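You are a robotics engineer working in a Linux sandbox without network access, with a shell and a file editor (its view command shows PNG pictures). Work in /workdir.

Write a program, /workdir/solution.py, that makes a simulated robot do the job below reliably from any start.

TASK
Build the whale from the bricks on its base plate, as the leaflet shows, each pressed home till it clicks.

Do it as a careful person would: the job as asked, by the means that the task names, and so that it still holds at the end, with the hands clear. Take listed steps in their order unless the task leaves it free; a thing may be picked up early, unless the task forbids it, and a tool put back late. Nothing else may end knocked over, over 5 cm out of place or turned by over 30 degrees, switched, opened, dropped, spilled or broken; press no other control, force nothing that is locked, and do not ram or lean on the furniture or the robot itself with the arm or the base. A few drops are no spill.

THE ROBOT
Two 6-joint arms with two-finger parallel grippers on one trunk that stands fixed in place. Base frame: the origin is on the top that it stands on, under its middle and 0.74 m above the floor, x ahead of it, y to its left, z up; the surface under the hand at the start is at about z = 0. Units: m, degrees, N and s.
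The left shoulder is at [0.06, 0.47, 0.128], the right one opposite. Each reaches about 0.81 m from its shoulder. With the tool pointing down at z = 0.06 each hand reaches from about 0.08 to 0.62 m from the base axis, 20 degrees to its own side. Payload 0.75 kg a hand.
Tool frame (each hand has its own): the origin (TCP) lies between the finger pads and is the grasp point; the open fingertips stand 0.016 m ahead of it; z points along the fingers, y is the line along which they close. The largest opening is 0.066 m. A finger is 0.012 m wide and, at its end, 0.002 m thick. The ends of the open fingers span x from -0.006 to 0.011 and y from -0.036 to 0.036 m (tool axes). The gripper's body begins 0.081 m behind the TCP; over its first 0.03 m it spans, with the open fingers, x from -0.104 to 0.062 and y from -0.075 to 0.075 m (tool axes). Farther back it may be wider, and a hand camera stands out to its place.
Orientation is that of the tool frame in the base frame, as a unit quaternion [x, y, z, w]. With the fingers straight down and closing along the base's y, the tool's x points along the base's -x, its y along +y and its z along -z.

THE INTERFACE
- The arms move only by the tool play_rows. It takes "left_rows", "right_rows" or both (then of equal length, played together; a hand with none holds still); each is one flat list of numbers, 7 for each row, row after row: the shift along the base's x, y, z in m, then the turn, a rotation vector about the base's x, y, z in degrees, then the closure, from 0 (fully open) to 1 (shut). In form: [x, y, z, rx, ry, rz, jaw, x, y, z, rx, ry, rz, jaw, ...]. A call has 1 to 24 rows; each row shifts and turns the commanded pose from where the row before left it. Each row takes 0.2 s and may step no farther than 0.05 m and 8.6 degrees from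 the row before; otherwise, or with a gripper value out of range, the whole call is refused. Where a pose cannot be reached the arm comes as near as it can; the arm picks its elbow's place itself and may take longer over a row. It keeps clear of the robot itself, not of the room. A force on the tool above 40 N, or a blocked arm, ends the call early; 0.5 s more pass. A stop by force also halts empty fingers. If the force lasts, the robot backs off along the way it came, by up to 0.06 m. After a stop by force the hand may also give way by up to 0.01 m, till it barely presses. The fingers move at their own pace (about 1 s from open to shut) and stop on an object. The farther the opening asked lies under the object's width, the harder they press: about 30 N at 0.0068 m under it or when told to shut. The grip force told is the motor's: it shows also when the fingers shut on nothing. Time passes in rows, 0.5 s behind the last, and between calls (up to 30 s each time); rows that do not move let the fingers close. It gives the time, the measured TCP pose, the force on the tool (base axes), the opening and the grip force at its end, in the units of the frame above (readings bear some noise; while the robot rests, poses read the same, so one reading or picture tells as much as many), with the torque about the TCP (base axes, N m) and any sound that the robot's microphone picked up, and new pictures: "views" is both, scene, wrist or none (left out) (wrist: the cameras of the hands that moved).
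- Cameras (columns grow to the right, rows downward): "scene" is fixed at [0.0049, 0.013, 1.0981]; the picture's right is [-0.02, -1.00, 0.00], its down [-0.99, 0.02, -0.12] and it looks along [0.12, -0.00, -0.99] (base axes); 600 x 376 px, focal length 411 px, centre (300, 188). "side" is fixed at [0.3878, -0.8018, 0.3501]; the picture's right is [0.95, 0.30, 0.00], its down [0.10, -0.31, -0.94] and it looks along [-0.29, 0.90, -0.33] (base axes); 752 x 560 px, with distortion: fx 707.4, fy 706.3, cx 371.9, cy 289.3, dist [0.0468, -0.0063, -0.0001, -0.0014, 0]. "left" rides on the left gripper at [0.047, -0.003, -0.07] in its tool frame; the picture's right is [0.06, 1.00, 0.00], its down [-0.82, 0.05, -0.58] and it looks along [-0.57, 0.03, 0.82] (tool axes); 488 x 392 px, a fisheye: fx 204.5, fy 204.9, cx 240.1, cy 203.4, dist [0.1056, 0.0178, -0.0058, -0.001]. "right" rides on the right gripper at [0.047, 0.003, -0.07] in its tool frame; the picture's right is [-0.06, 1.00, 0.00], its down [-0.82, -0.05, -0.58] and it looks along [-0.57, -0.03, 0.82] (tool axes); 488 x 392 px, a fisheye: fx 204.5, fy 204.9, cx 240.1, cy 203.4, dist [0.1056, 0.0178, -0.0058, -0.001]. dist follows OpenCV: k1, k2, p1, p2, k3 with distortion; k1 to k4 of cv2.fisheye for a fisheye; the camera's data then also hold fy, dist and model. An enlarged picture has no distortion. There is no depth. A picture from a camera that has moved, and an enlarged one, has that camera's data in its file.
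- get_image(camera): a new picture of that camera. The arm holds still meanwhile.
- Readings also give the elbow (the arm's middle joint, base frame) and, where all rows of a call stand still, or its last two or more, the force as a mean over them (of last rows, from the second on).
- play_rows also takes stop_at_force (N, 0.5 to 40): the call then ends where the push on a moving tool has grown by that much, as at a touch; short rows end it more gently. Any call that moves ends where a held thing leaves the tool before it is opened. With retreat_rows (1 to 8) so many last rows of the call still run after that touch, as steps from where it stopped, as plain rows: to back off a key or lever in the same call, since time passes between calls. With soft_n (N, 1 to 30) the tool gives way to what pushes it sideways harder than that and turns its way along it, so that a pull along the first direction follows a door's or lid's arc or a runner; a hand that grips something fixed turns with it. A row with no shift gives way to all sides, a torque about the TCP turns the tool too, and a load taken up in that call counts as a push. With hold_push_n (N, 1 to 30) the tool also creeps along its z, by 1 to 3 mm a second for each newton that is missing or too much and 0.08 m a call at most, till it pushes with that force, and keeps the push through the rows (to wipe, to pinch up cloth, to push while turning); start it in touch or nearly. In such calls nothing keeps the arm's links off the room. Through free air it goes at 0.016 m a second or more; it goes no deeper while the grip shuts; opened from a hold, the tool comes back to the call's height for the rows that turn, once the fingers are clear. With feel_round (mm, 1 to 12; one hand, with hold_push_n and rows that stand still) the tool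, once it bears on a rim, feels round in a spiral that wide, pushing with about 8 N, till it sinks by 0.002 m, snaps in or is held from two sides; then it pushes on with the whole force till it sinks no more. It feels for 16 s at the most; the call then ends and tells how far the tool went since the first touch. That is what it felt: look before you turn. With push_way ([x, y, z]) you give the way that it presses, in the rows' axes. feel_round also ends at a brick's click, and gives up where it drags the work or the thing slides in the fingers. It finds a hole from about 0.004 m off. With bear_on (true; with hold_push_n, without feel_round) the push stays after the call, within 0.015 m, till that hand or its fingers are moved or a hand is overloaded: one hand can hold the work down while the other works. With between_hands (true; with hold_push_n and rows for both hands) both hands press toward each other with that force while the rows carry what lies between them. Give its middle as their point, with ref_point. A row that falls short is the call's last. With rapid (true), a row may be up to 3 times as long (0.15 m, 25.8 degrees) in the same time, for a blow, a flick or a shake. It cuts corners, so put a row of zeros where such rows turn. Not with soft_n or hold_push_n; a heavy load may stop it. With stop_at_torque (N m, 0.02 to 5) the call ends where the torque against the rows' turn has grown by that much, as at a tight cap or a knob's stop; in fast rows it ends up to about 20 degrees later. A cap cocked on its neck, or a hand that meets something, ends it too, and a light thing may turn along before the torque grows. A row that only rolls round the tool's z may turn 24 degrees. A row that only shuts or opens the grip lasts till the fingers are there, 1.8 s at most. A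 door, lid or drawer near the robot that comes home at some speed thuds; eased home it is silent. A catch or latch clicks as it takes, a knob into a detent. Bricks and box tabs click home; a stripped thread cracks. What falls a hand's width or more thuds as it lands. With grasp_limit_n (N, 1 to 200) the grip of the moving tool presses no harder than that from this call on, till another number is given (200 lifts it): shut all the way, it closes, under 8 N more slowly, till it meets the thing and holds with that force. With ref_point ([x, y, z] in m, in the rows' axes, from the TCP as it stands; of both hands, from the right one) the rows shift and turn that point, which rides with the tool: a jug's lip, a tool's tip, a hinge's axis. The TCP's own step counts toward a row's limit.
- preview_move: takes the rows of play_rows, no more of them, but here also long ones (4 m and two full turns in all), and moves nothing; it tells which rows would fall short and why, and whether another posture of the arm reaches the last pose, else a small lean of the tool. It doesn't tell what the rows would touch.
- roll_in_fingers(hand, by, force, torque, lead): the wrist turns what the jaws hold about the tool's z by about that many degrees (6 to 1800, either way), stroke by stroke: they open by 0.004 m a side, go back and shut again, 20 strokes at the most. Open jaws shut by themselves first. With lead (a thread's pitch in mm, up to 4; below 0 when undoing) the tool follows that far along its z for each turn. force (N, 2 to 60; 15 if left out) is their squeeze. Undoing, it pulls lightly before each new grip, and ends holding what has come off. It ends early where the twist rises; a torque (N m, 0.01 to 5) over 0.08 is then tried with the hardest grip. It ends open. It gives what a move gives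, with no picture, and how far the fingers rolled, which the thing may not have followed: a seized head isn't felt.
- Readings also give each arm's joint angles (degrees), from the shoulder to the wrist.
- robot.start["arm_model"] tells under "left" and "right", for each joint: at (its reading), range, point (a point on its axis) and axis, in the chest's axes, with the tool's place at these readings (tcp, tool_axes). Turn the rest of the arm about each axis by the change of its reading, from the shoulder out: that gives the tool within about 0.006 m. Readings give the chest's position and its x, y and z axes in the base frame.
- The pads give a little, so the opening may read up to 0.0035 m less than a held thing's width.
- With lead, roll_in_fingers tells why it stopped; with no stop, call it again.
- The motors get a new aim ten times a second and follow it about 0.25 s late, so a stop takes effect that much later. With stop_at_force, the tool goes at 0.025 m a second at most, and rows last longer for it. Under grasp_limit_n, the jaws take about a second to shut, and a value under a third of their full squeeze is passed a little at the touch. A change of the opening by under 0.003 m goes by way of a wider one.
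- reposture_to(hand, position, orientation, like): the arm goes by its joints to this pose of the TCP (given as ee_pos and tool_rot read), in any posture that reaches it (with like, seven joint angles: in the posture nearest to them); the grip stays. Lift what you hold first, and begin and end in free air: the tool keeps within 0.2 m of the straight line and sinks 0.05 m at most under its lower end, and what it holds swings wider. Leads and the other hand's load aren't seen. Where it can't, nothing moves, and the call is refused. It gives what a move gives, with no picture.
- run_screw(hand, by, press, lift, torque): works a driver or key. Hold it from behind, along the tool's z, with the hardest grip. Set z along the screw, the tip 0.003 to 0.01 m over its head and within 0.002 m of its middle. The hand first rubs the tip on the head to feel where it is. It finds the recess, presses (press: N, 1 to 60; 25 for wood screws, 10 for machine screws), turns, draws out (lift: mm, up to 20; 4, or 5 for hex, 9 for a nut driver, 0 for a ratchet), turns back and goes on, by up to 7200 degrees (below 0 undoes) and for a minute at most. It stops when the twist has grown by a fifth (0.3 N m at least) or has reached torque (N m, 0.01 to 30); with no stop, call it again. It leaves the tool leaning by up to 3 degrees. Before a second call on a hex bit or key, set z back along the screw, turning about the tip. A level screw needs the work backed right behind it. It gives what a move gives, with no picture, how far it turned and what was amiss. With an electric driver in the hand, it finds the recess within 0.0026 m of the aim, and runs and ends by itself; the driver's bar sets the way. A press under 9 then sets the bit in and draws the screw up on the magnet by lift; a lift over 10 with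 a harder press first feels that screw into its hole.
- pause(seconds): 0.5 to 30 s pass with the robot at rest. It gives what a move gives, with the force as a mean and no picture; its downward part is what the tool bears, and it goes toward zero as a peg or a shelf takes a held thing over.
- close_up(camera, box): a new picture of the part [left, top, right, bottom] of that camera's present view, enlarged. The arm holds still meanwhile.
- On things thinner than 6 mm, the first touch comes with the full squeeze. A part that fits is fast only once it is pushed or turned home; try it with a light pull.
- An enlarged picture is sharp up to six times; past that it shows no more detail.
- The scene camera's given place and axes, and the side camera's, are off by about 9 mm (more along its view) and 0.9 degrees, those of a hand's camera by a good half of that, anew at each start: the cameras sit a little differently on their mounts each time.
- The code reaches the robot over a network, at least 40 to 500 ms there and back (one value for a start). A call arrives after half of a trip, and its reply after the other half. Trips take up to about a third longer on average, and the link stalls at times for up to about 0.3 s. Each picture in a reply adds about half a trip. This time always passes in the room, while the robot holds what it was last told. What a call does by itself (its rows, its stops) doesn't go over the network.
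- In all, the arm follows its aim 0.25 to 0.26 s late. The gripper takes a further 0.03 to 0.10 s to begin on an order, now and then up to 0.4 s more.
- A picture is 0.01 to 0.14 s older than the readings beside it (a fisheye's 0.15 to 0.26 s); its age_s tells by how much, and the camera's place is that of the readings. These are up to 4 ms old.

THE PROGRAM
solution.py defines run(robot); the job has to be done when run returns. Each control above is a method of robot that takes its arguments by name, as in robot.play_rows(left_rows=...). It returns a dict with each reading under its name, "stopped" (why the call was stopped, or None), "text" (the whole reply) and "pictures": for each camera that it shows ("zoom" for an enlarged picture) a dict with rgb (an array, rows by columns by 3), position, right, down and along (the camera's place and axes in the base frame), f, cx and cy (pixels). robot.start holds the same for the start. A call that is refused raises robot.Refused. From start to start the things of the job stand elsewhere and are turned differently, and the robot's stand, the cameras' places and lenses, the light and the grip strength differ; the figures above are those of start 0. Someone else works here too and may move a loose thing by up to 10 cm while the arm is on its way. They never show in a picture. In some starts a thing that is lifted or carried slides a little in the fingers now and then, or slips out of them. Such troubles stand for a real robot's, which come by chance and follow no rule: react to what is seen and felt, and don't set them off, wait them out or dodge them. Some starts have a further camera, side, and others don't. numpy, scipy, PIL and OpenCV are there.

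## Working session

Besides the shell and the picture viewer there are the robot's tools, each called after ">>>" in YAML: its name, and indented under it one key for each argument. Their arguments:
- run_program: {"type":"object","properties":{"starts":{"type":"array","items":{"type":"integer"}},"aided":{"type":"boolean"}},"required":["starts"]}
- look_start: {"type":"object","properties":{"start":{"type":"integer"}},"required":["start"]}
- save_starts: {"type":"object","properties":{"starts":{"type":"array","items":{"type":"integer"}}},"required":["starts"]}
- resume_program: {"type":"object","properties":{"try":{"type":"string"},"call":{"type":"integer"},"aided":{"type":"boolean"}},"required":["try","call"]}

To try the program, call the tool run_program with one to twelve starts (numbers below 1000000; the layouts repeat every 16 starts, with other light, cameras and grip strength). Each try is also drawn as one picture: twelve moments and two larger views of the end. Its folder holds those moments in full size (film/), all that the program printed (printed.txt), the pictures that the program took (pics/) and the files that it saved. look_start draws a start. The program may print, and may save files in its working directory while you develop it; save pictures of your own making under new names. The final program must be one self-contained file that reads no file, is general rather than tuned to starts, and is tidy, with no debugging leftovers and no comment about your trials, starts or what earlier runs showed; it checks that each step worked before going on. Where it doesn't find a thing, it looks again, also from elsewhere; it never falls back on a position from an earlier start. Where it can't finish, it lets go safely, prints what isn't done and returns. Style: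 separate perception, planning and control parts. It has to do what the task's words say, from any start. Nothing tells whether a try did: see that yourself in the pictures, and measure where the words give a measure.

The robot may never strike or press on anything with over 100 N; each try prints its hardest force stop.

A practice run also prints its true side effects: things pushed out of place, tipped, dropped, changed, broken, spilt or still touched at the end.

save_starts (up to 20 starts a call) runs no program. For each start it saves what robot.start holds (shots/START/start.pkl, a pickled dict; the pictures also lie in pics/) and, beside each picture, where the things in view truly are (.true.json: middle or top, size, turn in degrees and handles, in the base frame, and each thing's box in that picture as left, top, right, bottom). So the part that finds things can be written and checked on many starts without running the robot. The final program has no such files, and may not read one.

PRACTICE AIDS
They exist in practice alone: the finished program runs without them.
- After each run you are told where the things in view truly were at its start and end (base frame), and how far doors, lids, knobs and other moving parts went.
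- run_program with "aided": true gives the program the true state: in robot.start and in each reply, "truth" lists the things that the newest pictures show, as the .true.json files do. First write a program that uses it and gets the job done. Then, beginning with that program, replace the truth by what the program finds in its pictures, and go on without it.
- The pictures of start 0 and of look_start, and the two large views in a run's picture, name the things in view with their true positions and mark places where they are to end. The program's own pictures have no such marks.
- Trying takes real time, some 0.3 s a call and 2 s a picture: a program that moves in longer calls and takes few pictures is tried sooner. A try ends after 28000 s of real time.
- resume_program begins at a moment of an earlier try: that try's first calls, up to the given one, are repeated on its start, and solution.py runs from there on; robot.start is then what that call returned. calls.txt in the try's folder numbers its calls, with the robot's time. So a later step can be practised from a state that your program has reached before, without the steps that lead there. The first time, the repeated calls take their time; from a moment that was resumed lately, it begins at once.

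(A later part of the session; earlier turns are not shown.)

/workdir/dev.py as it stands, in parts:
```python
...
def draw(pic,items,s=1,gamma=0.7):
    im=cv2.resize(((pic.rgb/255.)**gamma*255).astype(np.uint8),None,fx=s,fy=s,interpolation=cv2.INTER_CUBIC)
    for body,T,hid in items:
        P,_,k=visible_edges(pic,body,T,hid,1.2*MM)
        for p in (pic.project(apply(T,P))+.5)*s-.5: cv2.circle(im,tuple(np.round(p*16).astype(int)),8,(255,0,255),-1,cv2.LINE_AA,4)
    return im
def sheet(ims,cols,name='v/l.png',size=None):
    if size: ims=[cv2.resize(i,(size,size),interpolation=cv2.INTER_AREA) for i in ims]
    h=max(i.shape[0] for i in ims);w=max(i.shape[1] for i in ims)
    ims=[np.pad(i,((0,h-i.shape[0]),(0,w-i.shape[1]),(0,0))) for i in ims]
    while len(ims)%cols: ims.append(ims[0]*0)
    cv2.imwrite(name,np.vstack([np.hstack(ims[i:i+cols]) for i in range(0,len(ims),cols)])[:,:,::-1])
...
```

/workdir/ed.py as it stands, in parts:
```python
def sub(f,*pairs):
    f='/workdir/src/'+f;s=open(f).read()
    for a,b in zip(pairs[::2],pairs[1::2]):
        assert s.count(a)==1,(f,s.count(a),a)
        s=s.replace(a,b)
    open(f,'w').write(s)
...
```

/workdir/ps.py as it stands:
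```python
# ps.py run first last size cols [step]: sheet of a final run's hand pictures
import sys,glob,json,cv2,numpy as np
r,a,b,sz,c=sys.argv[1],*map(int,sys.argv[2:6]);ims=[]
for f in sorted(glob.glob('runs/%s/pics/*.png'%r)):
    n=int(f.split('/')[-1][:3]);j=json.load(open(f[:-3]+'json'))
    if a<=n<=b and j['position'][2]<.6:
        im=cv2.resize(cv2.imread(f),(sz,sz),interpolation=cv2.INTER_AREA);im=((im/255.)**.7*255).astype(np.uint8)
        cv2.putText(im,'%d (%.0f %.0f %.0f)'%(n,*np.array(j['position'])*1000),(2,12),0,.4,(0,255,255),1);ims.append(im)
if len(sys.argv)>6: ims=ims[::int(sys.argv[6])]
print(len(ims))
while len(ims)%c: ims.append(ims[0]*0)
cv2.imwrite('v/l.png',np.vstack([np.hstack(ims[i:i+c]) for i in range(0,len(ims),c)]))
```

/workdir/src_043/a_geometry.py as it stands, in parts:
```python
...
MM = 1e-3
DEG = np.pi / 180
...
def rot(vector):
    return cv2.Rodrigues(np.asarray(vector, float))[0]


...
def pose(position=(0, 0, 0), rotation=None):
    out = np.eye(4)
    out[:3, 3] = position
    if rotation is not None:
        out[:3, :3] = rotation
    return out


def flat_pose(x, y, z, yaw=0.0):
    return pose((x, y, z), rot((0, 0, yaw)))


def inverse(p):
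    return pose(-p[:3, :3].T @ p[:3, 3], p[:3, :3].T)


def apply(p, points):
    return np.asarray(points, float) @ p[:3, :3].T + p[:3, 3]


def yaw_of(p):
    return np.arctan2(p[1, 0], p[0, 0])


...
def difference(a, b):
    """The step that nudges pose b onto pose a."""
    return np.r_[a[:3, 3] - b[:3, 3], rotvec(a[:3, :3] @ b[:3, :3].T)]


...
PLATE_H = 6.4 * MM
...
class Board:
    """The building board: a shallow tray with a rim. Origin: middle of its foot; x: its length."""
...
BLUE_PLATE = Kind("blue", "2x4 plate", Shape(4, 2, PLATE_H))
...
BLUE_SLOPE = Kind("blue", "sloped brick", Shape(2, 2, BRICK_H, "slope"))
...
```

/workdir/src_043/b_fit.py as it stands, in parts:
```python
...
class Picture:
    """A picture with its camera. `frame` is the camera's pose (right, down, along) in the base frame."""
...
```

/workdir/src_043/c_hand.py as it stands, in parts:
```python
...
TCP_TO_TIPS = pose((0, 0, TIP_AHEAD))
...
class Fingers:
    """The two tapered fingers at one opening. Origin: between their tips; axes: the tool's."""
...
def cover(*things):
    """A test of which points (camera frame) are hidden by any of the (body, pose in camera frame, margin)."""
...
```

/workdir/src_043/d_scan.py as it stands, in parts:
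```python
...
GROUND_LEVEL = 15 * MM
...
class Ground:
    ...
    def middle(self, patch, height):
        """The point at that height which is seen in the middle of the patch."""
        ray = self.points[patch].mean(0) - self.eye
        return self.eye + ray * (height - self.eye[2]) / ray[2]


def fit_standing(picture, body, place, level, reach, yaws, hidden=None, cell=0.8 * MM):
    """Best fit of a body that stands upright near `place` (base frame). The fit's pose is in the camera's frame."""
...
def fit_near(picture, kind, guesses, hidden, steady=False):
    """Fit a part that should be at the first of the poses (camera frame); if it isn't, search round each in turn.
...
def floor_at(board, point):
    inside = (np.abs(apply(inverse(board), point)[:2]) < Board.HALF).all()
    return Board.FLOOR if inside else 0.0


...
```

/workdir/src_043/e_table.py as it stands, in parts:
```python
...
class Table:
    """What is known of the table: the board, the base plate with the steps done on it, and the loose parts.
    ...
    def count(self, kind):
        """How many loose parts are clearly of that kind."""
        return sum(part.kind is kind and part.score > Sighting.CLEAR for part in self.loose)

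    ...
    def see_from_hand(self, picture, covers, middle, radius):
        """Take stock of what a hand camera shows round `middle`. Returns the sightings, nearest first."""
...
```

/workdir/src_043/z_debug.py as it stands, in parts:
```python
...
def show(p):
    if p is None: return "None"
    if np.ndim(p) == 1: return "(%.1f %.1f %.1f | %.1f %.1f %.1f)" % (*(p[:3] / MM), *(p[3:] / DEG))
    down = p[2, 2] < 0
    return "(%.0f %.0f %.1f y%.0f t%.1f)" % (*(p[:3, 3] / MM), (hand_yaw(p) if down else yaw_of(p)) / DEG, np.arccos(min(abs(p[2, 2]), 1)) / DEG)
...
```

View /workdir/v/l.png

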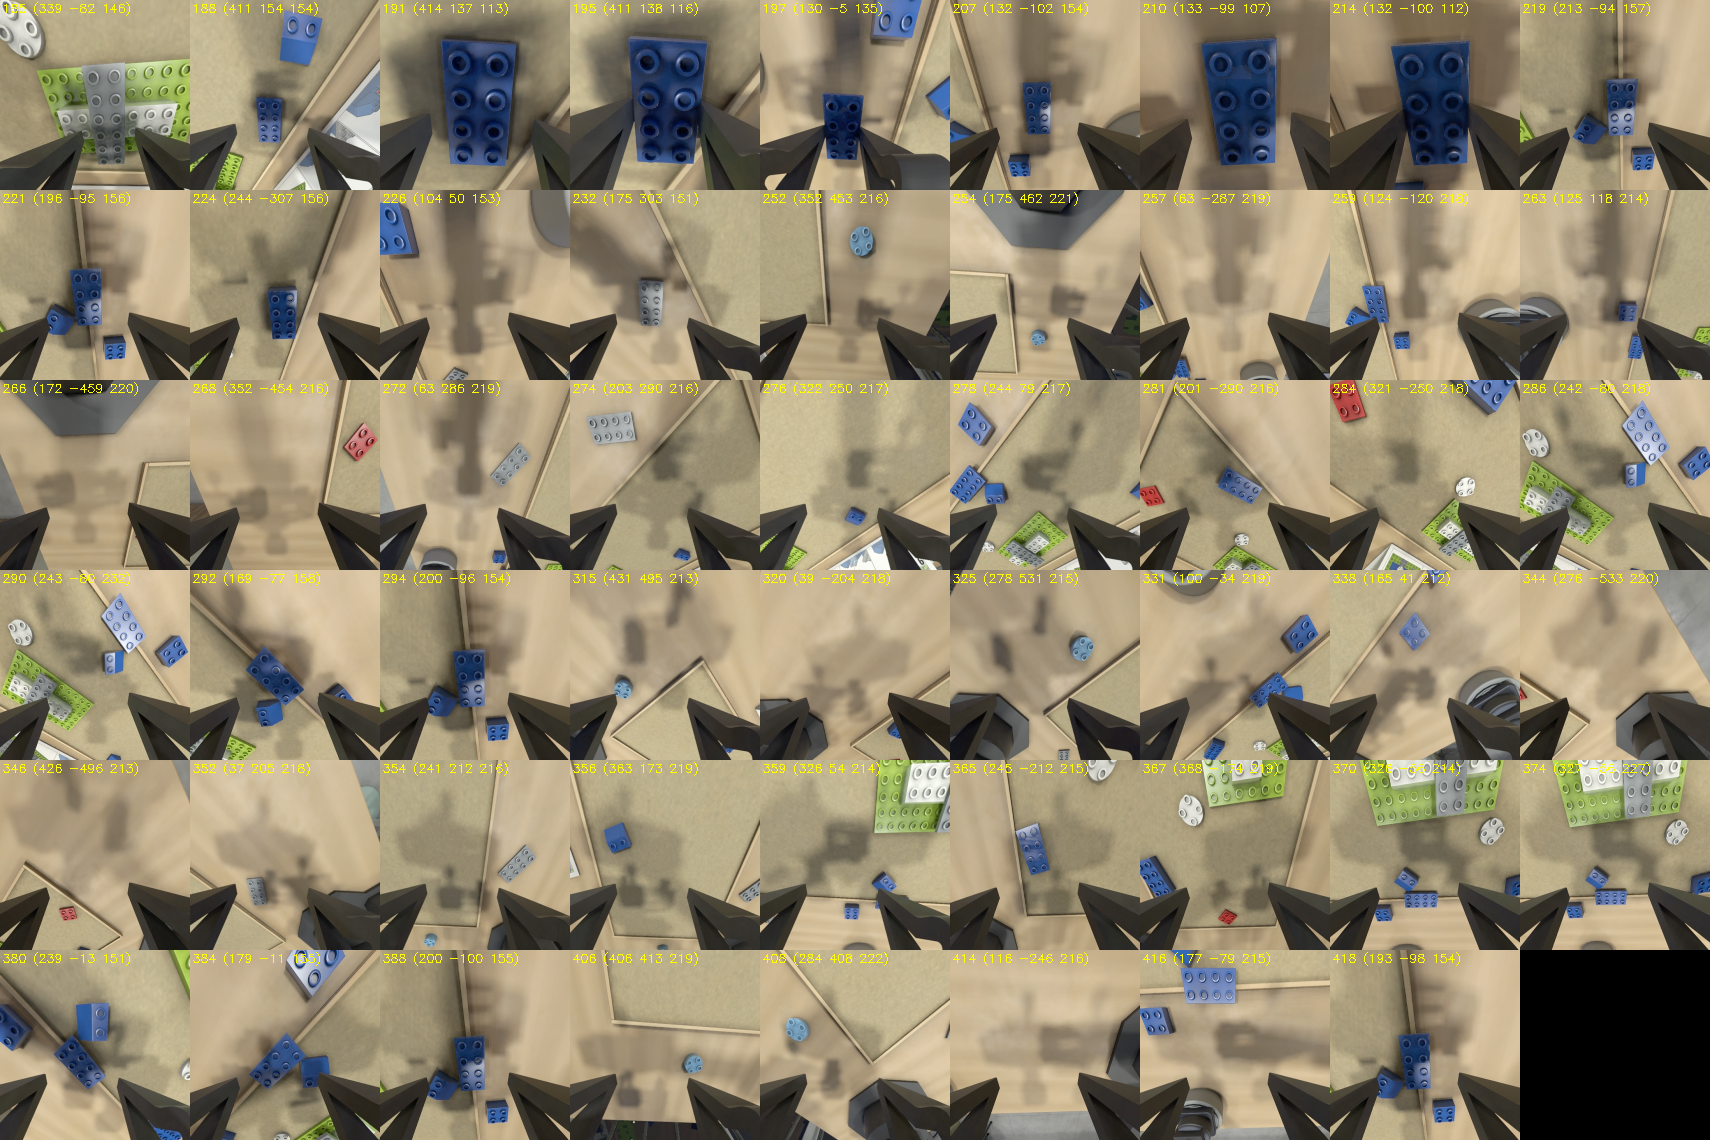

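```bash
cd /workdir; sed -n '/^def find_board/,/^def green_match/p' src/d_scan.py; grep -n -A26 "^class Board" src/a_geometry.py; grep -n "floor_at\|\.standing(" src/*.py | grep -v DBG | cut -c1-150; python3 ps.py 043_start157 300 560 130 13
```

```text
def find_board(picture):
    """The board's pose, with its y pointing away from the robot, and the score of the match."""
    place = flat_pose(*WORK_AREA.mean(0), 0, -np.pi / 2)
    for cell, reach, turn, step in ((4 * MM, 0.2, 30, 1.0), (1.2 * MM, 0.012, 1.2, 0.2)):
        score, found = search_edges(picture, Board(), inverse(picture.frame) @ place, Board.RIM_TOP, reach,
                                    np.arange(-turn, turn + step / 2, step) * DEG, cell=cell, keep=1)[0]
        place = picture.frame @ found
    return place, score


def floor_at(board, point):
    inside = (np.abs(apply(inverse(board), point)[:2]) < Board.HALF).all()
    return Board.FLOOR if inside else 0.0


def behind(board, point):
    """Whether the point lies beyond the board, where the leaflet stands."""
    along, across, _ = apply(inverse(board), point)
    return across > Board.HALF[1] + 10 * MM and abs(along) < 0.28


def fit_rim(picture, board, hidden):
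    """The board's pose, shifted onto the pieces of its rim that a hand camera shows."""
    place = inverse(picture.frame) @ board
    points, tangents, _ = visible_edges(picture, Board(), place, hidden, 2 * MM)
    near = np.linalg.norm(apply(place, points), axis=1) < 0.22
    offsets, shift = np.arange(-16, 16.1, 0.5) * MM, np.zeros(3)
    for axis in (0, 1):
        across = near & (np.abs(tangents[:, axis]) < 0.5)
        if across.sum() < 60:
            continue
        seen = apply(place, points[across] + offsets[:, None, None] * np.eye(3)[axis])
        pixels = picture.project(seen)
        normals = unit(picture.project(seen + 1e-4 * place[:3, 1 - axis]) - pixels) @ [[0, 1], [-1, 0]]
        gx, gy = (sample(g.mean(2), pixels) for g in picture.gradients(2.0))
        nx, ny = normals[..., 0], normals[..., 1]
        strength = np.abs(gx * nx + gy * ny) - np.abs(gx * ny - gy * nx)
        scores = (np.sqrt(np.clip(strength, 0, 0.1) / 0.1) * picture.contains(pixels)).mean(1)
        if scores.max() > 0.45:
            shift[axis] = offsets[scores.argmax()]
    return board @ pose(shift)


def green_match(ground, body, place):
294:class Board:
295-    """The building board: a shallow tray with a rim. Origin: middle of its foot; x: its length."""
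296-
297-    HALF = np.array([400 * MM, 135 * MM])
298-    FLOOR, RIM_TOP, RIM_WIDTH = 8 * MM, 14 * MM, 5 * MM
299-    SIGNS = np.array([(-1, -1), (1, -1), (1, 1), (-1, 1)])
300-
301-    def corners(self):
302-        return np.c_[self.SIGNS * self.HALF, np.full(4, self.RIM_TOP)]
303-
304-    def edges(self, eye, spacing):
305-        """The rim's upper edges; from close by, also those of its foot that face the eye."""
306-        points, tangents = [], []
307-        for inset, level, facing in ((0, self.RIM_TOP, 0), (self.RIM_WIDTH, self.RIM_TOP, 0),
308-                                     (0, 0.0, 1), (self.RIM_WIDTH, self.FLOOR, -1)):
309-            ring = np.c_[self.SIGNS * (self.HALF - inset), np.full(4, level)]
310-            for p, q in zip(ring, np.roll(ring, 1, 0)):
311-                if facing == 0 or (eye[2] < 0.6 and facing * np.cross(q - p, eye - p)[2] > 0):
312-                    points.append(np.linspace(p, q, int(np.linalg.norm(q - p) / spacing)))
313-                    tangents.append(np.broadcast_to(unit(q - p), points[-1].shape))
314-        points = np.concatenate(points)
315-        return points, np.concatenate(tangents), np.zeros(len(points), int)
316-
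317-
318-class Kind:
319-    """A sort of part."""
320-
src/d_scan.py:205:def floor_at(board, point):
src/d_scan.py:343:    off_height = (place[2, 3] - floor_at(board, place[:3, 3])) / (2 * MM + 0.02 * np.linalg.norm(fit.pose[:3, 3]))
src/d_scan.py:350:    floor = floor_at(board, ground.middle(patch, GROUND_LEVEL))
src/d_scan.py:458:        sunk = floor_at(board, place[:3, 3]) - apply(place, shape.corners)[:, 2].min()
src/e_table.py:26:        return upright(place, floor_at(self.board, place[:3, 3]))
src/e_table.py:63:                self.base = self.standing(picture.frame @ fit.pose)
src/e_table.py:95:        self.base = self.standing(picture.frame @ fit.pose)
src/e_table.py:148:        middles = [spot for spot in spots_of(ground, kind, floor_at(self.board, middle))
src/f_plan.py:94:            boxes.append(part_box(shape, table.standing(part.pose)))
src/f_plan.py:362:        place = self.table.standing(part.pose)
src/f_plan.py:376:        floor = floor_at(self.table.board, place[:3, 3])
src/f_plan.py:414:            rough[[floor_at(self.table.board, spot) < Board.FLOOR for spot in spots]] = np.inf
src/f_plan.py:421:                place = self.table.standing(flat_pose(*spots[index], yaw))
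src/f_plan.py:473:            there = self.table.standing(pose(shift) @ place)
src/h_look.py:164:        table.base = table.standing(arm.learn_from(fit, track, Board.FLOOR))
src/h_look.py:186:            table.base = table.standing(base)
src/h_look.py:215:            table.base = table.standing(picture.frame @ fit.pose)
src/i_handle.py:44:            seen = upright(arm.learn_from(fit, floor=floor_at(table.board, place[:3, 3])))
src/j_build.py:80:                arm = self.drag_free(part.kind, table.standing(part.pose))
src/j_build.py:84:                arm = self.go_over(plan[0], table.standing(part.pose) @ plan[1].tips)
82
```

View /workdir/v/l.png

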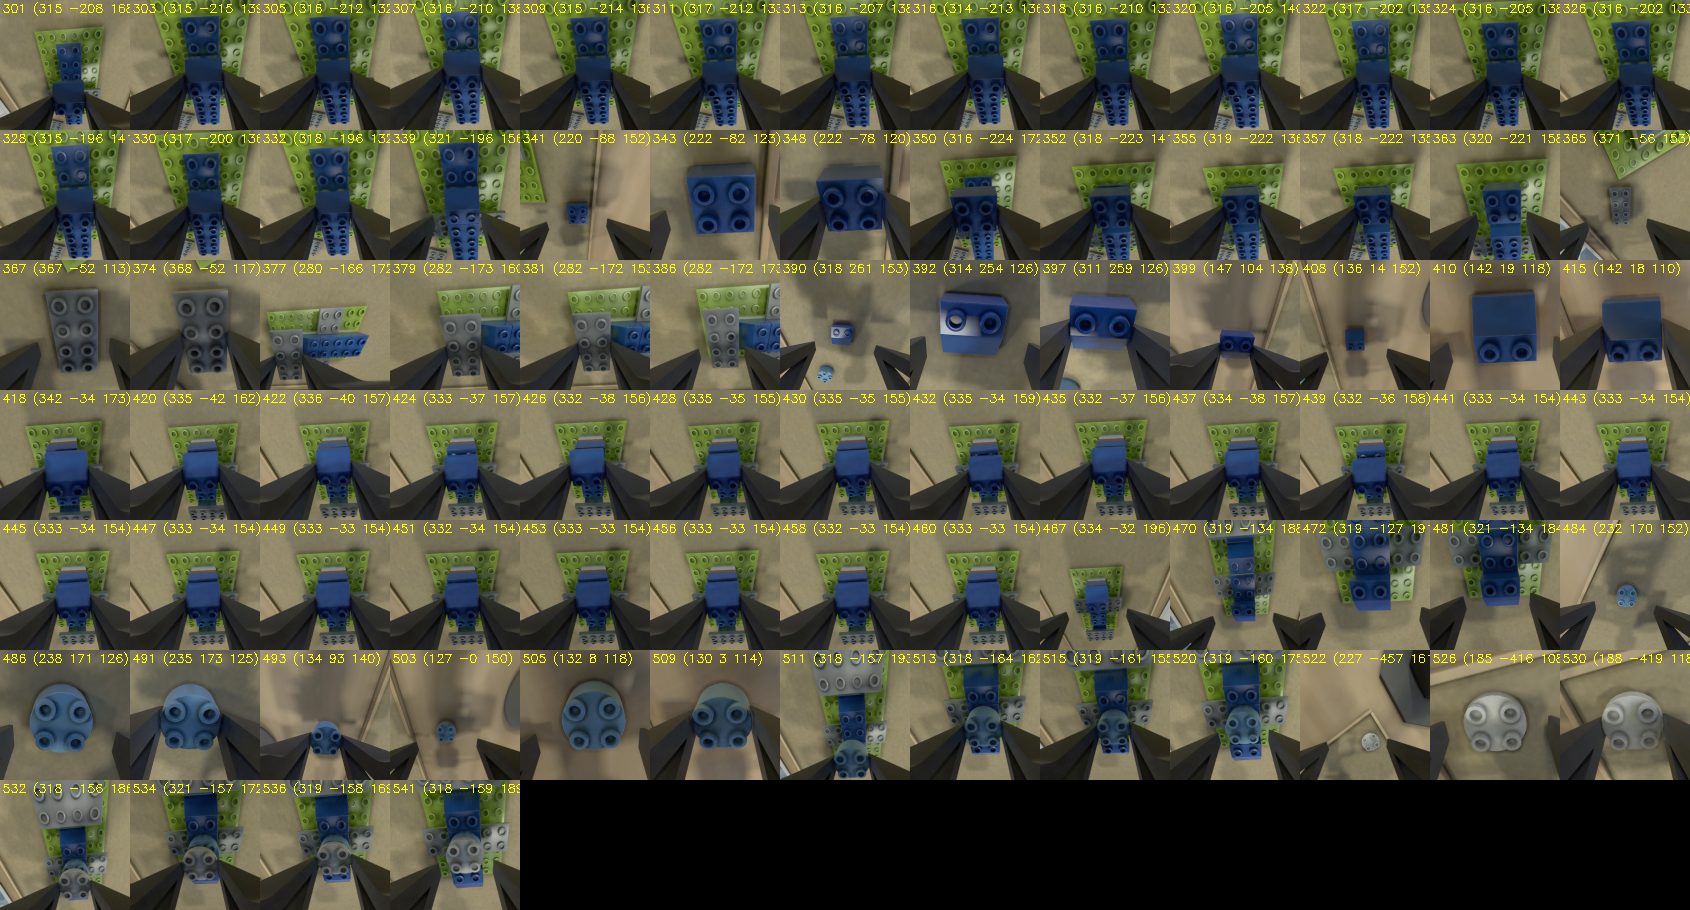

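```bash
cd /workdir; cat > e21.py <<'E'
from ed import *
sub('d_scan.py','''def behind(board, point):''','''def resting_level(board, point):
    """How high a part rests with its middle at that point; over the board's rim it lies on top of that."""
    from_rim = abs((np.abs(apply(inverse(board), point)[:2]) - Board.HALF).max() + Board.RIM_WIDTH / 2)
    return np.interp(from_rim, (4 * MM, 14 * MM), (Board.RIM_TOP, floor_at(board, point)))


def behind(board, point):''','''    off_height = (place[2, 3] - floor_at(board, place[:3, 3])) / (2 * MM + 0.02 * np.linalg.norm(fit.pose[:3, 3]))
''','''    off_height = (place[2, 3] - resting_level(board, place[:3, 3])) / (2 * MM + 0.02 * np.linalg.norm(fit.pose[:3, 3]))
''')
sub('i_handle.py','floor=floor_at(table.board, place[:3, 3])','floor=resting_level(table.board, place[:3, 3])')
E
cat > t76.py <<'E'
from dev import *
import json,dev
def load(r,n):
    f=glob.glob('runs/%s/pics/%03d_zoom.png'%(r,n))[0];j=json.load(open(f[:-3]+'json'));j['rgb']=cv2.imread(f)[:,:,::-1].copy();return Picture(j)
new=resting_level
for n in (219,221,292,294,380,384,388,418):
    p=load('043_start158',n)
    fit=max((fit_standing(p,BLUE_PLATE.body,pose((.2,-.04,z)),PLATE_H,.04,np.arange(0,180,5)*DEG) for z in (.008,.014,.02)),key=lambda f:f.score)
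    pl=p.frame@fit.pose;p.frame=flat_pose(.2025,-.04,.014,yaw_of(pl))@inverse(fit.pose)
    out=[]
    for f in (floor_at,new):
        dev.resting_level=f
        tb=Table();tb.board=flat_pose(.335,.02,0,-np.pi/2);tb.base=flat_pose(.39,-.05,.008,94*DEG)
        s=tb.see_from_hand(p,[],np.array([.2,-.04,0]),.05)
        out.append({k.name[5:]:round(float(v[0]),2) for k,v in s[0].guesses.items() if '2x4' in k.name} if s else None)
    print(n,'%.2f'%fit.score,show(pl),*out)
E
python3 e21.py; OMP_NUM_THREADS=1 python3 t76.py
```

```text
219 0.65 (203 -51 15.2 y82 t1.3) {' 2x4 brick': 0.12, '2x4 brick': 0.88, '2x4 plate': 1.01} {' 2x4 brick': 0.12, '2x4 brick': 0.58, '2x4 plate': 1.12}
221 0.64 (203 -53 14.5 y82 t1.1) {'2x4 brick': 1.57, '2x4 plate': 1.01} {'2x4 brick': 1.53, '2x4 plate': 1.41}
292 0.65 (201 -54 14.4 y82 t1.7) {'2x4 brick': 1.59, '2x4 plate': 1.03} {'2x4 brick': 1.14, '2x4 plate': 1.67}
294 0.63 (203 -52 14.6 y82 t1.0) {'2x4 brick': 1.42, '2x4 plate': 1.48} {'2x4 brick': 1.07, '2x4 plate': 1.6}
380 0.59 (187 -46 3.2 y89 t1.9) {'2x4 brick': 0.95, '2x4 plate': 1.44} {'2x4 brick': 0.82, '2x4 plate': 1.53}
384 0.62 (198 -53 14.2 y82 t0.7) {'2x4 brick': 1.36, '2x4 plate': 1.53} {'2x4 brick': 1.26, '2x4 plate': 1.6}
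388 0.62 (203 -52 14.9 y82 t0.9) {'2x4 brick': 1.4, '2x4 plate': 1.45} {'2x4 brick': 1.06, '2x4 plate': 1.57}
418 0.67 (203 -53 14.2 y82 t1.0) {'2x4 brick': 1.6, '2x4 plate': 1.04} {'2x4 brick': 1.29, '2x4 plate': 1.66}
```

```bash
cd /workdir; python3 - <<'E'
from ed import *
sub('d_scan.py','floor = floor_at(board, ground.middle(patch, GROUND_LEVEL))','floor = resting_level(board, ground.middle(patch, GROUND_LEVEL))')
E
OMP_NUM_THREADS=1 python3 t76.py; python3 ps.py 043_start161 250 440 130 13
```

```text
219 0.65 (203 -51 15.2 y82 t1.3) {' 2x4 brick': 0.12, '2x4 brick': 0.88, '2x4 plate': 1.01} {' 2x4 brick': 0.12, '2x4 brick': 0.58, '2x4 plate': 1.12}
221 0.64 (203 -53 14.5 y82 t1.1) {'2x4 brick': 1.57, '2x4 plate': 1.01} {'2x4 brick': 0.59, '2x4 plate': 1.41}
292 0.65 (201 -54 14.4 y82 t1.7) {'2x4 brick': 1.59, '2x4 plate': 1.03} {'2x4 brick': 1.14, '2x4 plate': 1.67}
294 0.63 (203 -52 14.6 y82 t1.0) {'2x4 brick': 1.42, '2x4 plate': 1.48} {'2x4 brick': 1.07, '2x4 plate': 1.6}
380 0.59 (187 -46 3.2 y89 t1.9) {'2x4 brick': 0.95, '2x4 plate': 1.44} {'2x4 brick': 0.82, '2x4 plate': 1.53}
384 0.62 (198 -53 14.2 y82 t0.7) {'2x4 brick': 1.36, '2x4 plate': 1.53} {'2x4 brick': 1.26, '2x4 plate': 1.6}
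388 0.62 (203 -52 14.9 y82 t0.9) {'2x4 brick': 1.4, '2x4 plate': 1.45} {'2x4 brick': 1.06, '2x4 plate': 1.57}
418 0.67 (203 -53 14.2 y82 t1.0) {'2x4 brick': 1.6, '2x4 plate': 1.04} {'2x4 brick': 0.75, '2x4 plate': 1.66}
62
```

View /workdir/v/l.png

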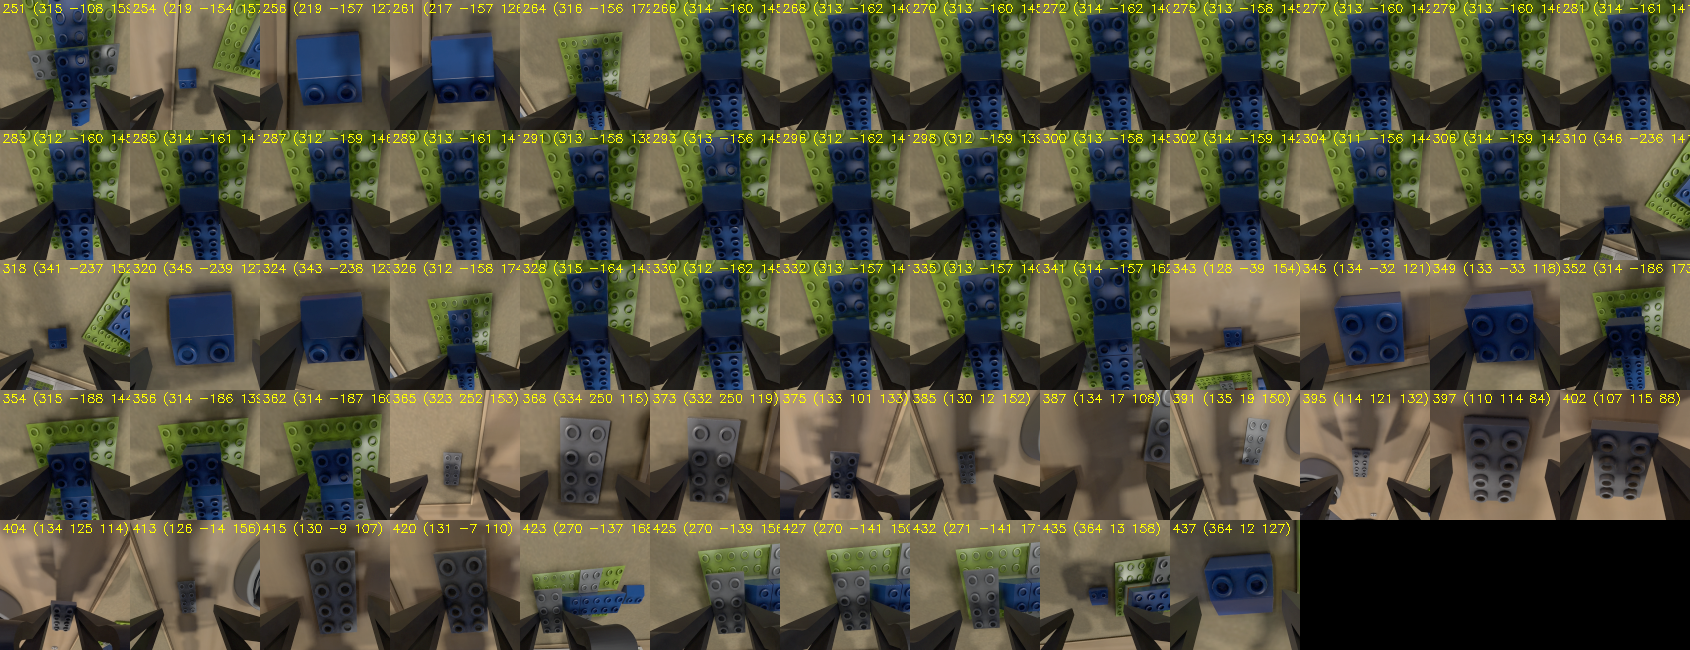

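```bash
cd /workdir; sed -n '/^def fit_near/,/^def fit_awry/p' src/d_scan.py; sed -n '/^class Fit/,/^def search_edges/p' src/b_fit.py; sed -n '/def measure_base/,$p' src/h_look.py; sed -n '/def track_base/,/def shows_base_down/p' src/e_table.py; python3 - <<'E'
import glob,re,collections,numpy as np
st=collections.defaultdict(list)
for f in sorted(glob.glob('runs/0[2-4]*/log.txt')):
    run=int(f[5:8])
    if run<28 or run in range(35,41): continue
    for b in open(f).read().split('==== STEP ')[1:]:
        st[int(b.split()[0])].append((b.count(' aside '),f[5:-8]))
for k,v in sorted(st.items()):
    a=[x[0] for x in v];print(k,np.percentile(a,[50,90]),[x for x in sorted(v)[-5:] if x[0]>9])
E
```

```text
def fit_near(picture, kind, guesses, hidden, steady=False):
    """Fit a part that should be at the first of the poses (camera frame); if it isn't, search round each in turn.

    Of a part that is not likely to have moved (`steady`), a fit has to match the better the farther off it lies.
    """
    def merit(fit):
        off = difference(fit.pose, guesses[0])
        surprise = np.linalg.norm(off[:3]) / (80 * MM) + np.linalg.norm(off[3:]) / (170 * DEG)
        return fit.score - steady * min(surprise, 0.15)

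    spread, tight = information_of(8 * MM, 5 * DEG), information_of(0.5 * MM, 0.8 * DEG)
    fits = [fit_edges(picture, kind.body, guesses[0], spread, hidden)]
    if steady:
        fits.append(fit_edges(picture, kind.body, guesses[0], tight, hidden, widths=(0.6, 0.3, 0.15)))
    for guess in guesses:
        if max(fit.score for fit in fits) < (0.6 if guess is guesses[0] else 0.52):
            found = search_edges(picture, kind.body, guess, kind.shape.height, 12 * MM, np.arange(-9, 10, 3) * DEG,
                                 (-4 * MM, 0, 4 * MM), hidden)
            fits += [fit_edges(picture, kind.body, place, spread, hidden) for _, place in found]
    return max(fits, key=merit)


def fit_awry(picture, kind, guess, hidden):
class Fit:
    """Where a body lies in a camera's frame, and how well its edges bear that out."""

    def __init__(self, place, score=0.0, count=0, information=None, kind_scores=(0, 0, 0)):
        self.pose, self.score, self.count = place, score, count
        self.information, self.kind_scores = information, kind_scores
        self.rivalled = False


def visible_edges(picture, body, place, hidden, spacing):
    points, tangents, kinds = body.edges(inverse(place)[:3, 3], spacing)
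    seen = apply(place, points)
    keep = picture.contains(picture.project(seen), 3)
    if hidden is not None:
        keep[keep] = ~hidden(seen[keep])
    return points[keep], tangents[keep], kinds[keep]


def edge_candidates(picture, pixels, normals, reach, blur):
    """Along each normal: the offsets of the picture's edges and how much each one counts."""
    steps = np.arange(-np.ceil(reach) - 1, np.ceil(reach) + 1.01, 0.5 if reach < 5 else 1.0)
    grid = pixels[:, None] + steps[:, None] * normals[:, None]
    gx, gy = (sample(g, grid) for g in picture.gradients(blur))
    nx, ny = normals[:, None, :1].astype(np.float32), normals[:, None, 1:].astype(np.float32)
    across = np.sqrt(((gx * nx + gy * ny) ** 2).sum(2))
    along = np.sqrt(((gx * ny - gy * nx) ** 2).sum(2))
    left, middle, right = across[:, :-2], across[:, 1:-1], across[:, 2:]
    peak = (middle > left) & (middle >= right)
    shift = 0.5 * (left - right) / np.minimum(left + right - 2 * middle, -1e-9)
    clean = np.maximum(middle - 1.5 * along[:, 1:-1], 0)
    strength = np.where(peak, clean ** 2 / (clean ** 2 + WEAK_EDGE ** 2), 0)
    strength *= np.sqrt(middle / (across.max(1, keepdims=True) + 1e-9))
    return steps[1:-1] + np.clip(shift, -1, 1) * (steps[1] - steps[0]), strength


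def fit_edges(picture, body, place, spread, hidden=None, widths=(1.2, 0.6, 0.3, 0.15), spacing=1.2):
    """Pull the body's pose (camera frame) onto the picture's edges, searching ever narrower (widths in mm).

    `spread` is the 6x6 information of the given pose; `hidden` tells which points other things cover.
    """
    prior = place
    scale = picture.focal[0] / np.linalg.norm(place[:3, 3]) * MM
    for width in widths:
        sigma = max(width * scale, 0.6)
        points, tangents, kinds = visible_edges(picture, body, place, hidden, spacing * MM)
        if len(points) < 20:
            return Fit(place)
        seen = apply(place, points)
        pixels = picture.project(seen)
        normals = unit(picture.project(seen + 1e-4 * tangents @ place[:3, :3].T) - pixels) @ [[0, 1], [-1, 0]]
        offsets, strength = edge_candidates(picture, pixels, normals, 3 * sigma, 1.0 if sigma < 2.5 else 1.5)
        slope = np.stack([((picture.project(seen + 1e-5 * axis) - pixels) * normals).sum(1) / 1e-5
                          for axis in np.eye(3)], 1)
        jacobian = np.c_[slope, np.cross(seen - place[:3, 3], slope)]
        moved, away = np.zeros(6), difference(place, prior)
        for _ in range(10):
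            miss = offsets - (jacobian @ moved)[:, None]
            match = strength * np.exp(-0.5 * (miss / sigma) ** 2)
            share = match / (match.sum(1, keepdims=True) + 0.25)
            weight = 1 / (2.0 * sigma) ** 2
            information = weight * (jacobian.T * share.sum(1)) @ jacobian
            moved += np.linalg.solve(information + spread,
                                     weight * jacobian.T @ (share * miss).sum(1) - spread @ (away + moved))
        place = nudged(place, moved)
    best = match.max(1)
    kind_scores = [best[kinds == k].mean() if (kinds == k).any() else 0.0 for k in range(3)]
    return Fit(place, best.mean(), len(best), information, kind_scores)


def information_of(shift, turn, axes=np.eye(3)):
    """Information matrix of a pose known within `shift` and `turn` along and about the given axes."""
    out = np.zeros((6, 6))
    out[:3, :3] = (axes / np.broadcast_to(shift, 3) ** 2) @ axes.T
    out[3:, 3:] = (axes / np.broadcast_to(turn, 3) ** 2) @ axes.T
    return out


def direction_field(image):
    """Edge directions of a picture as a two-channel field, alike for either polarity."""
    tone = np.log(cv2.GaussianBlur(image.astype(np.float32), (0, 0), 0.8) + 12)
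    gx, gy = (cv2.Sobel(tone, cv2.CV_32F, *d, scale=1 / 8) for d in ((1, 0), (0, 1)))
    xx, yy, xy = (gx * gx).sum(2), (gy * gy).sum(2), (gx * gy).sum(2)
    norm = xx + yy + (2 * WEAK_EDGE) ** 2
    return np.dstack([(xx - yy) / norm, 2 * xy / norm])


def search_edges(picture, body, place, level, reach, yaws, lifts=(0.0,), hidden=None, cell=0.6 * MM, keep=3):
    def measure_base(self, picture, base, covers):
        base = self.table.track_base(picture, base, covers)
        if base is None:
            raise Setback("the base plate is not where it was")
        return base

    def views_of(self, point, step):
        """Look at that place from several sides in turn; yields the arm and its picture."""
        table = self.table
        if np.linalg.norm((point - table.base[:3, 3])[:2]) > 0.09:
            for _ in range(2):
                arm = self.go_to_see(point)
                if arm is not None:
                    picture = arm.look()
                    self.scan(arm, picture=picture)
                    yield arm, picture
            return
        arm = self.go_over_seat(step, step.seat[2, 3] + 50 * MM)
        picture = arm.look(surroundings(table.base, BASE_PLATE.shape, 30 * MM))
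        fit = table.see_base(picture, arm.covers(2 * MM), FAINT_FIT)
        if fit is not None:
            table.base = table.standing(picture.frame @ fit.pose)
            yield arm, picture
        for turn in (-35 * DEG, 35 * DEG):
            yield arm, self.view_base(arm, turn)
    def track_base(self, picture, base, covers):
        """The base plate's pose, from a picture that shows it close to `base`; or None."""
        whale, hidden = self.assembly, cover(*covers)
        fit = fit_edges(picture, whale, inverse(picture.frame) @ base, information_of(8 * MM, 3 * DEG), hidden)
        if fit.score < 0.5:
            level = whale.corners()[:, 2].mean()
            fit = max(fit, fit_standing(picture, whale, base, level, 7 * MM, np.arange(-2, 3, 2) * DEG, hidden),
                      key=lambda item: item.score)
        shot("seat", picture, (whale, fit))  #DBG
        log("  base %.2f" % fit.score, "moved", show(difference(picture.frame @ fit.pose, base)))  #DBG
        if fit.score < (FAINT_FIT if alike(picture.frame @ fit.pose, base, 3 * MM, DEG) else FAIR_FIT):
            return None
        self.base = self.standing(picture.frame @ fit.pose)
        return picture.frame @ fit.pose

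    def shows_base_down(self, picture, base, covers):
0 [4. 6.] []
1 [4. 6.] []
2 [6. 7.] [(10, '042_start152')]
3 [5.  8.6] [(10, '028_start75'), (11, '042_start151'), (15, '042_start152')]
4 [5. 6.] [(10, '028_start79'), (11, '031_start16'), (16, '033_start104')]
5 [4. 6.] [(10, '033_start111')]
6 [5. 7.] [(10, '042_start152'), (13, '029_start58')]
7 [4. 6.] []
8 [4. 6.] []
9 [5.  7.2] [(10, '033_start112'), (12, '042_start147'), (16, '028_start65')]
10 [4. 5.] []
11 [4. 5.] []
```

```bash
cd /workdir; grep -n "CAMERA_FROM_TIPS =\|TCP_TO_TIPS =" src/*.py; cat > t77.py <<'E'
from dev import *
import json,sys
def load(r,n):
    f=glob.glob('runs/%s/pics/%03d_zoom.png'%(r,n))
    if not f: return None
    j=json.load(open(f[0][:-3]+'json'));j['rgb']=cv2.imread(f[0])[:,:,::-1].copy();return Picture(j)
R=np.array([[-0.06,1,0],[-0.82,-0.05,-0.58],[-0.57,-0.03,0.82]]).T
mount=inverse(TCP_TO_TIPS)@pose((.047,.003,-.07),Rotation.from_matrix(R).as_matrix())
ims=[]
for r,a,b in (('043_start161',261,306),('043_start157',299,332),('043_start157',415,460)):
    while load(r,a) is None: a-=1
    P=[(n,load(r,n)) for n in range(a,b+1)];P=[x for x in P if x[1] is not None]
    hid=cover((Fingers(.0305),inverse(mount),1.2*MM))
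    g=[inverse(mount)@pose((0,0,.0075),rot((np.pi,0,0)))@flat_pose(0,0,0,y) for y in (0,np.pi)]
    first=f=max((fit_near(P[0][1],BLUE_SLOPE,[x],hid) for x in g),key=lambda f:f.score)
    print(r,a,'%.2f'%f.score)
    for i,(n,p) in enumerate(P[1:]):
        held=mount@f.pose
        f=fit_near(p,BLUE_SLOPE,[inverse(mount)@pose(rotation=rot((0,s*DEG,0)))@held for s in (0,-14,14,-28,28)],hid,True)
        print('  ',n,'%.2f'%f.score,show(difference(mount@f.pose,mount@first.pose)),end='\n' if i%2 else '')
        if i in(1,6,12): ims.append(draw(p,[(BLUE_SLOPE.body,f.pose,hid)],gamma=.55))
    print()
sheet(ims,3,size=480)
E
OMP_NUM_THREADS=1 python3 t77.py
```

```text
src/c_hand.py:9:TCP_TO_TIPS = pose((0, 0, TIP_AHEAD))
src/f_plan.py:11:CAMERA_FROM_TIPS = np.array([47, 0, -86]) * MM
043_start161 261 0.77
   264 0.63 (0.0 -0.0 0.1 | -0.1 0.0 0.1)   266 0.58 (0.0 0.2 0.1 | -0.7 0.0 -0.1)
   268 0.59 (-0.0 0.1 -0.1 | -0.6 -0.3 -0.2)   270 0.58 (0.1 0.2 -0.1 | -0.6 -0.1 -0.2)
   272 0.55 (0.0 0.1 -0.1 | -0.6 -0.2 -0.3)   275 0.60 (0.1 0.2 -0.1 | -0.8 -0.2 -0.3)
   277 0.63 (0.0 0.2 -0.2 | -0.6 -0.4 -0.2)   279 0.57 (-0.0 0.1 0.0 | -0.6 -0.1 -0.2)
   281 0.60 (0.0 0.1 -0.1 | -0.7 -0.2 -0.4)   283 0.59 (0.0 0.2 -0.0 | -0.8 -0.1 -0.3)
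   285 0.60 (0.1 0.3 -0.3 | -0.9 -0.4 -0.4)   287 0.56 (0.0 0.3 -0.1 | -1.0 -0.3 -0.4)
   289 0.60 (0.0 0.1 -0.2 | -0.4 -0.4 -0.2)   291 0.61 (-0.1 0.1 -0.1 | -0.4 -0.6 -0.2)
   293 0.60 (0.0 0.2 -0.2 | -0.7 -0.4 -0.2)   296 0.59 (0.0 0.2 -0.1 | -0.6 -0.2 -0.2)
   298 0.62 (0.0 0.2 -0.3 | -0.7 -0.5 -0.3)   300 0.58 (0.2 0.3 0.1 | -1.2 1.9 -0.3)
   302 0.58 (0.1 0.3 -0.4 | -1.0 -0.5 -0.4)   304 0.59 (0.1 0.3 -0.3 | -0.9 -0.4 -0.4)
   306 0.61 (0.1 0.1 -0.2 | -0.6 -0.3 -0.4)
043_start157 299 0.66
   301 0.48 (0.4 -0.2 0.1 | 1.1 2.0 1.2)   303 0.55 (0.1 -0.3 -0.4 | 1.0 -1.4 0.2)
   305 0.51 (-0.2 -0.3 -0.4 | 1.2 -2.0 0.4)   307 0.55 (0.2 -0.2 0.1 | 0.7 1.4 0.6)
   309 0.52 (0.3 -0.1 -0.0 | 0.5 1.3 0.6)   311 0.52 (0.2 -0.2 -0.7 | 0.8 -0.5 0.1)
   313 0.53 (0.4 0.1 -0.0 | 0.1 1.6 0.6)   316 0.48 (0.3 -0.3 -0.4 | 0.8 0.2 0.2)
   318 0.53 (0.0 -0.3 -0.6 | 1.2 -2.1 0.2)   320 0.52 (0.1 -0.4 -0.6 | 1.4 -1.9 0.3)
   322 0.47 (0.1 -0.4 -0.5 | 1.3 -1.4 0.4)   324 0.52 (0.2 -0.4 -0.6 | 1.3 -0.9 0.3)
   326 0.54 (-0.0 -0.2 -0.5 | 0.6 -2.2 -0.0)   328 0.51 (0.3 -0.0 0.0 | 0.2 1.5 0.3)
   330 0.51 (0.3 -0.1 -0.2 | 0.4 1.1 0.2)   332 0.51 (-0.2 -0.4 -0.4 | 1.4 -2.7 0.4)

043_start157 415 0.66
   418 0.54 (0.3 0.2 -0.2 | -0.1 0.3 0.3)   420 0.49 (0.5 0.1 -0.5 | 0.1 0.4 0.6)
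   422 0.57 (1.7 -0.2 -0.6 | 1.3 4.9 1.0)   424 0.49 (0.4 0.0 -0.1 | 0.6 1.3 1.3)
   426 0.54 (0.3 -0.1 -0.3 | 0.9 0.1 1.0)   428 0.50 (0.3 -0.1 -0.3 | 0.9 0.5 1.0)
   430 0.51 (0.3 0.1 -0.3 | 0.2 0.4 0.7)   432 0.47 (0.5 -0.0 -0.3 | 0.6 0.9 0.9)
   435 0.56 (1.3 -0.2 -0.6 | 1.0 3.6 0.7)   437 0.52 (0.3 0.1 -0.2 | 0.2 0.4 0.7)
   439 0.49 (0.3 0.1 -0.2 | 0.4 0.5 0.8)   441 0.48 (0.3 0.0 -0.1 | 0.6 0.6 0.9)
   443 0.50 (0.4 -0.1 -0.3 | 0.9 0.9 1.1)   445 0.49 (0.5 -0.1 -0.3 | 1.0 0.8 1.2)
   447 0.48 (0.5 -0.1 -0.4 | 1.1 0.9 1.3)   449 0.50 (0.5 -0.1 -0.4 | 1.2 1.0 1.2)
   451 0.46 (0.4 -0.1 -0.2 | 1.1 1.2 1.3)   453 0.48 (0.4 -0.1 -0.2 | 1.2 1.0 1.4)
   456 0.49 (0.5 -0.1 -0.3 | 1.2 1.1 1.3)   458 0.52 (0.5 -0.1 -0.3 | 1.1 1.0 1.3)
   460 0.49 (0.5 -0.1 -0.4 | 1.1 1.1 1.1)
```

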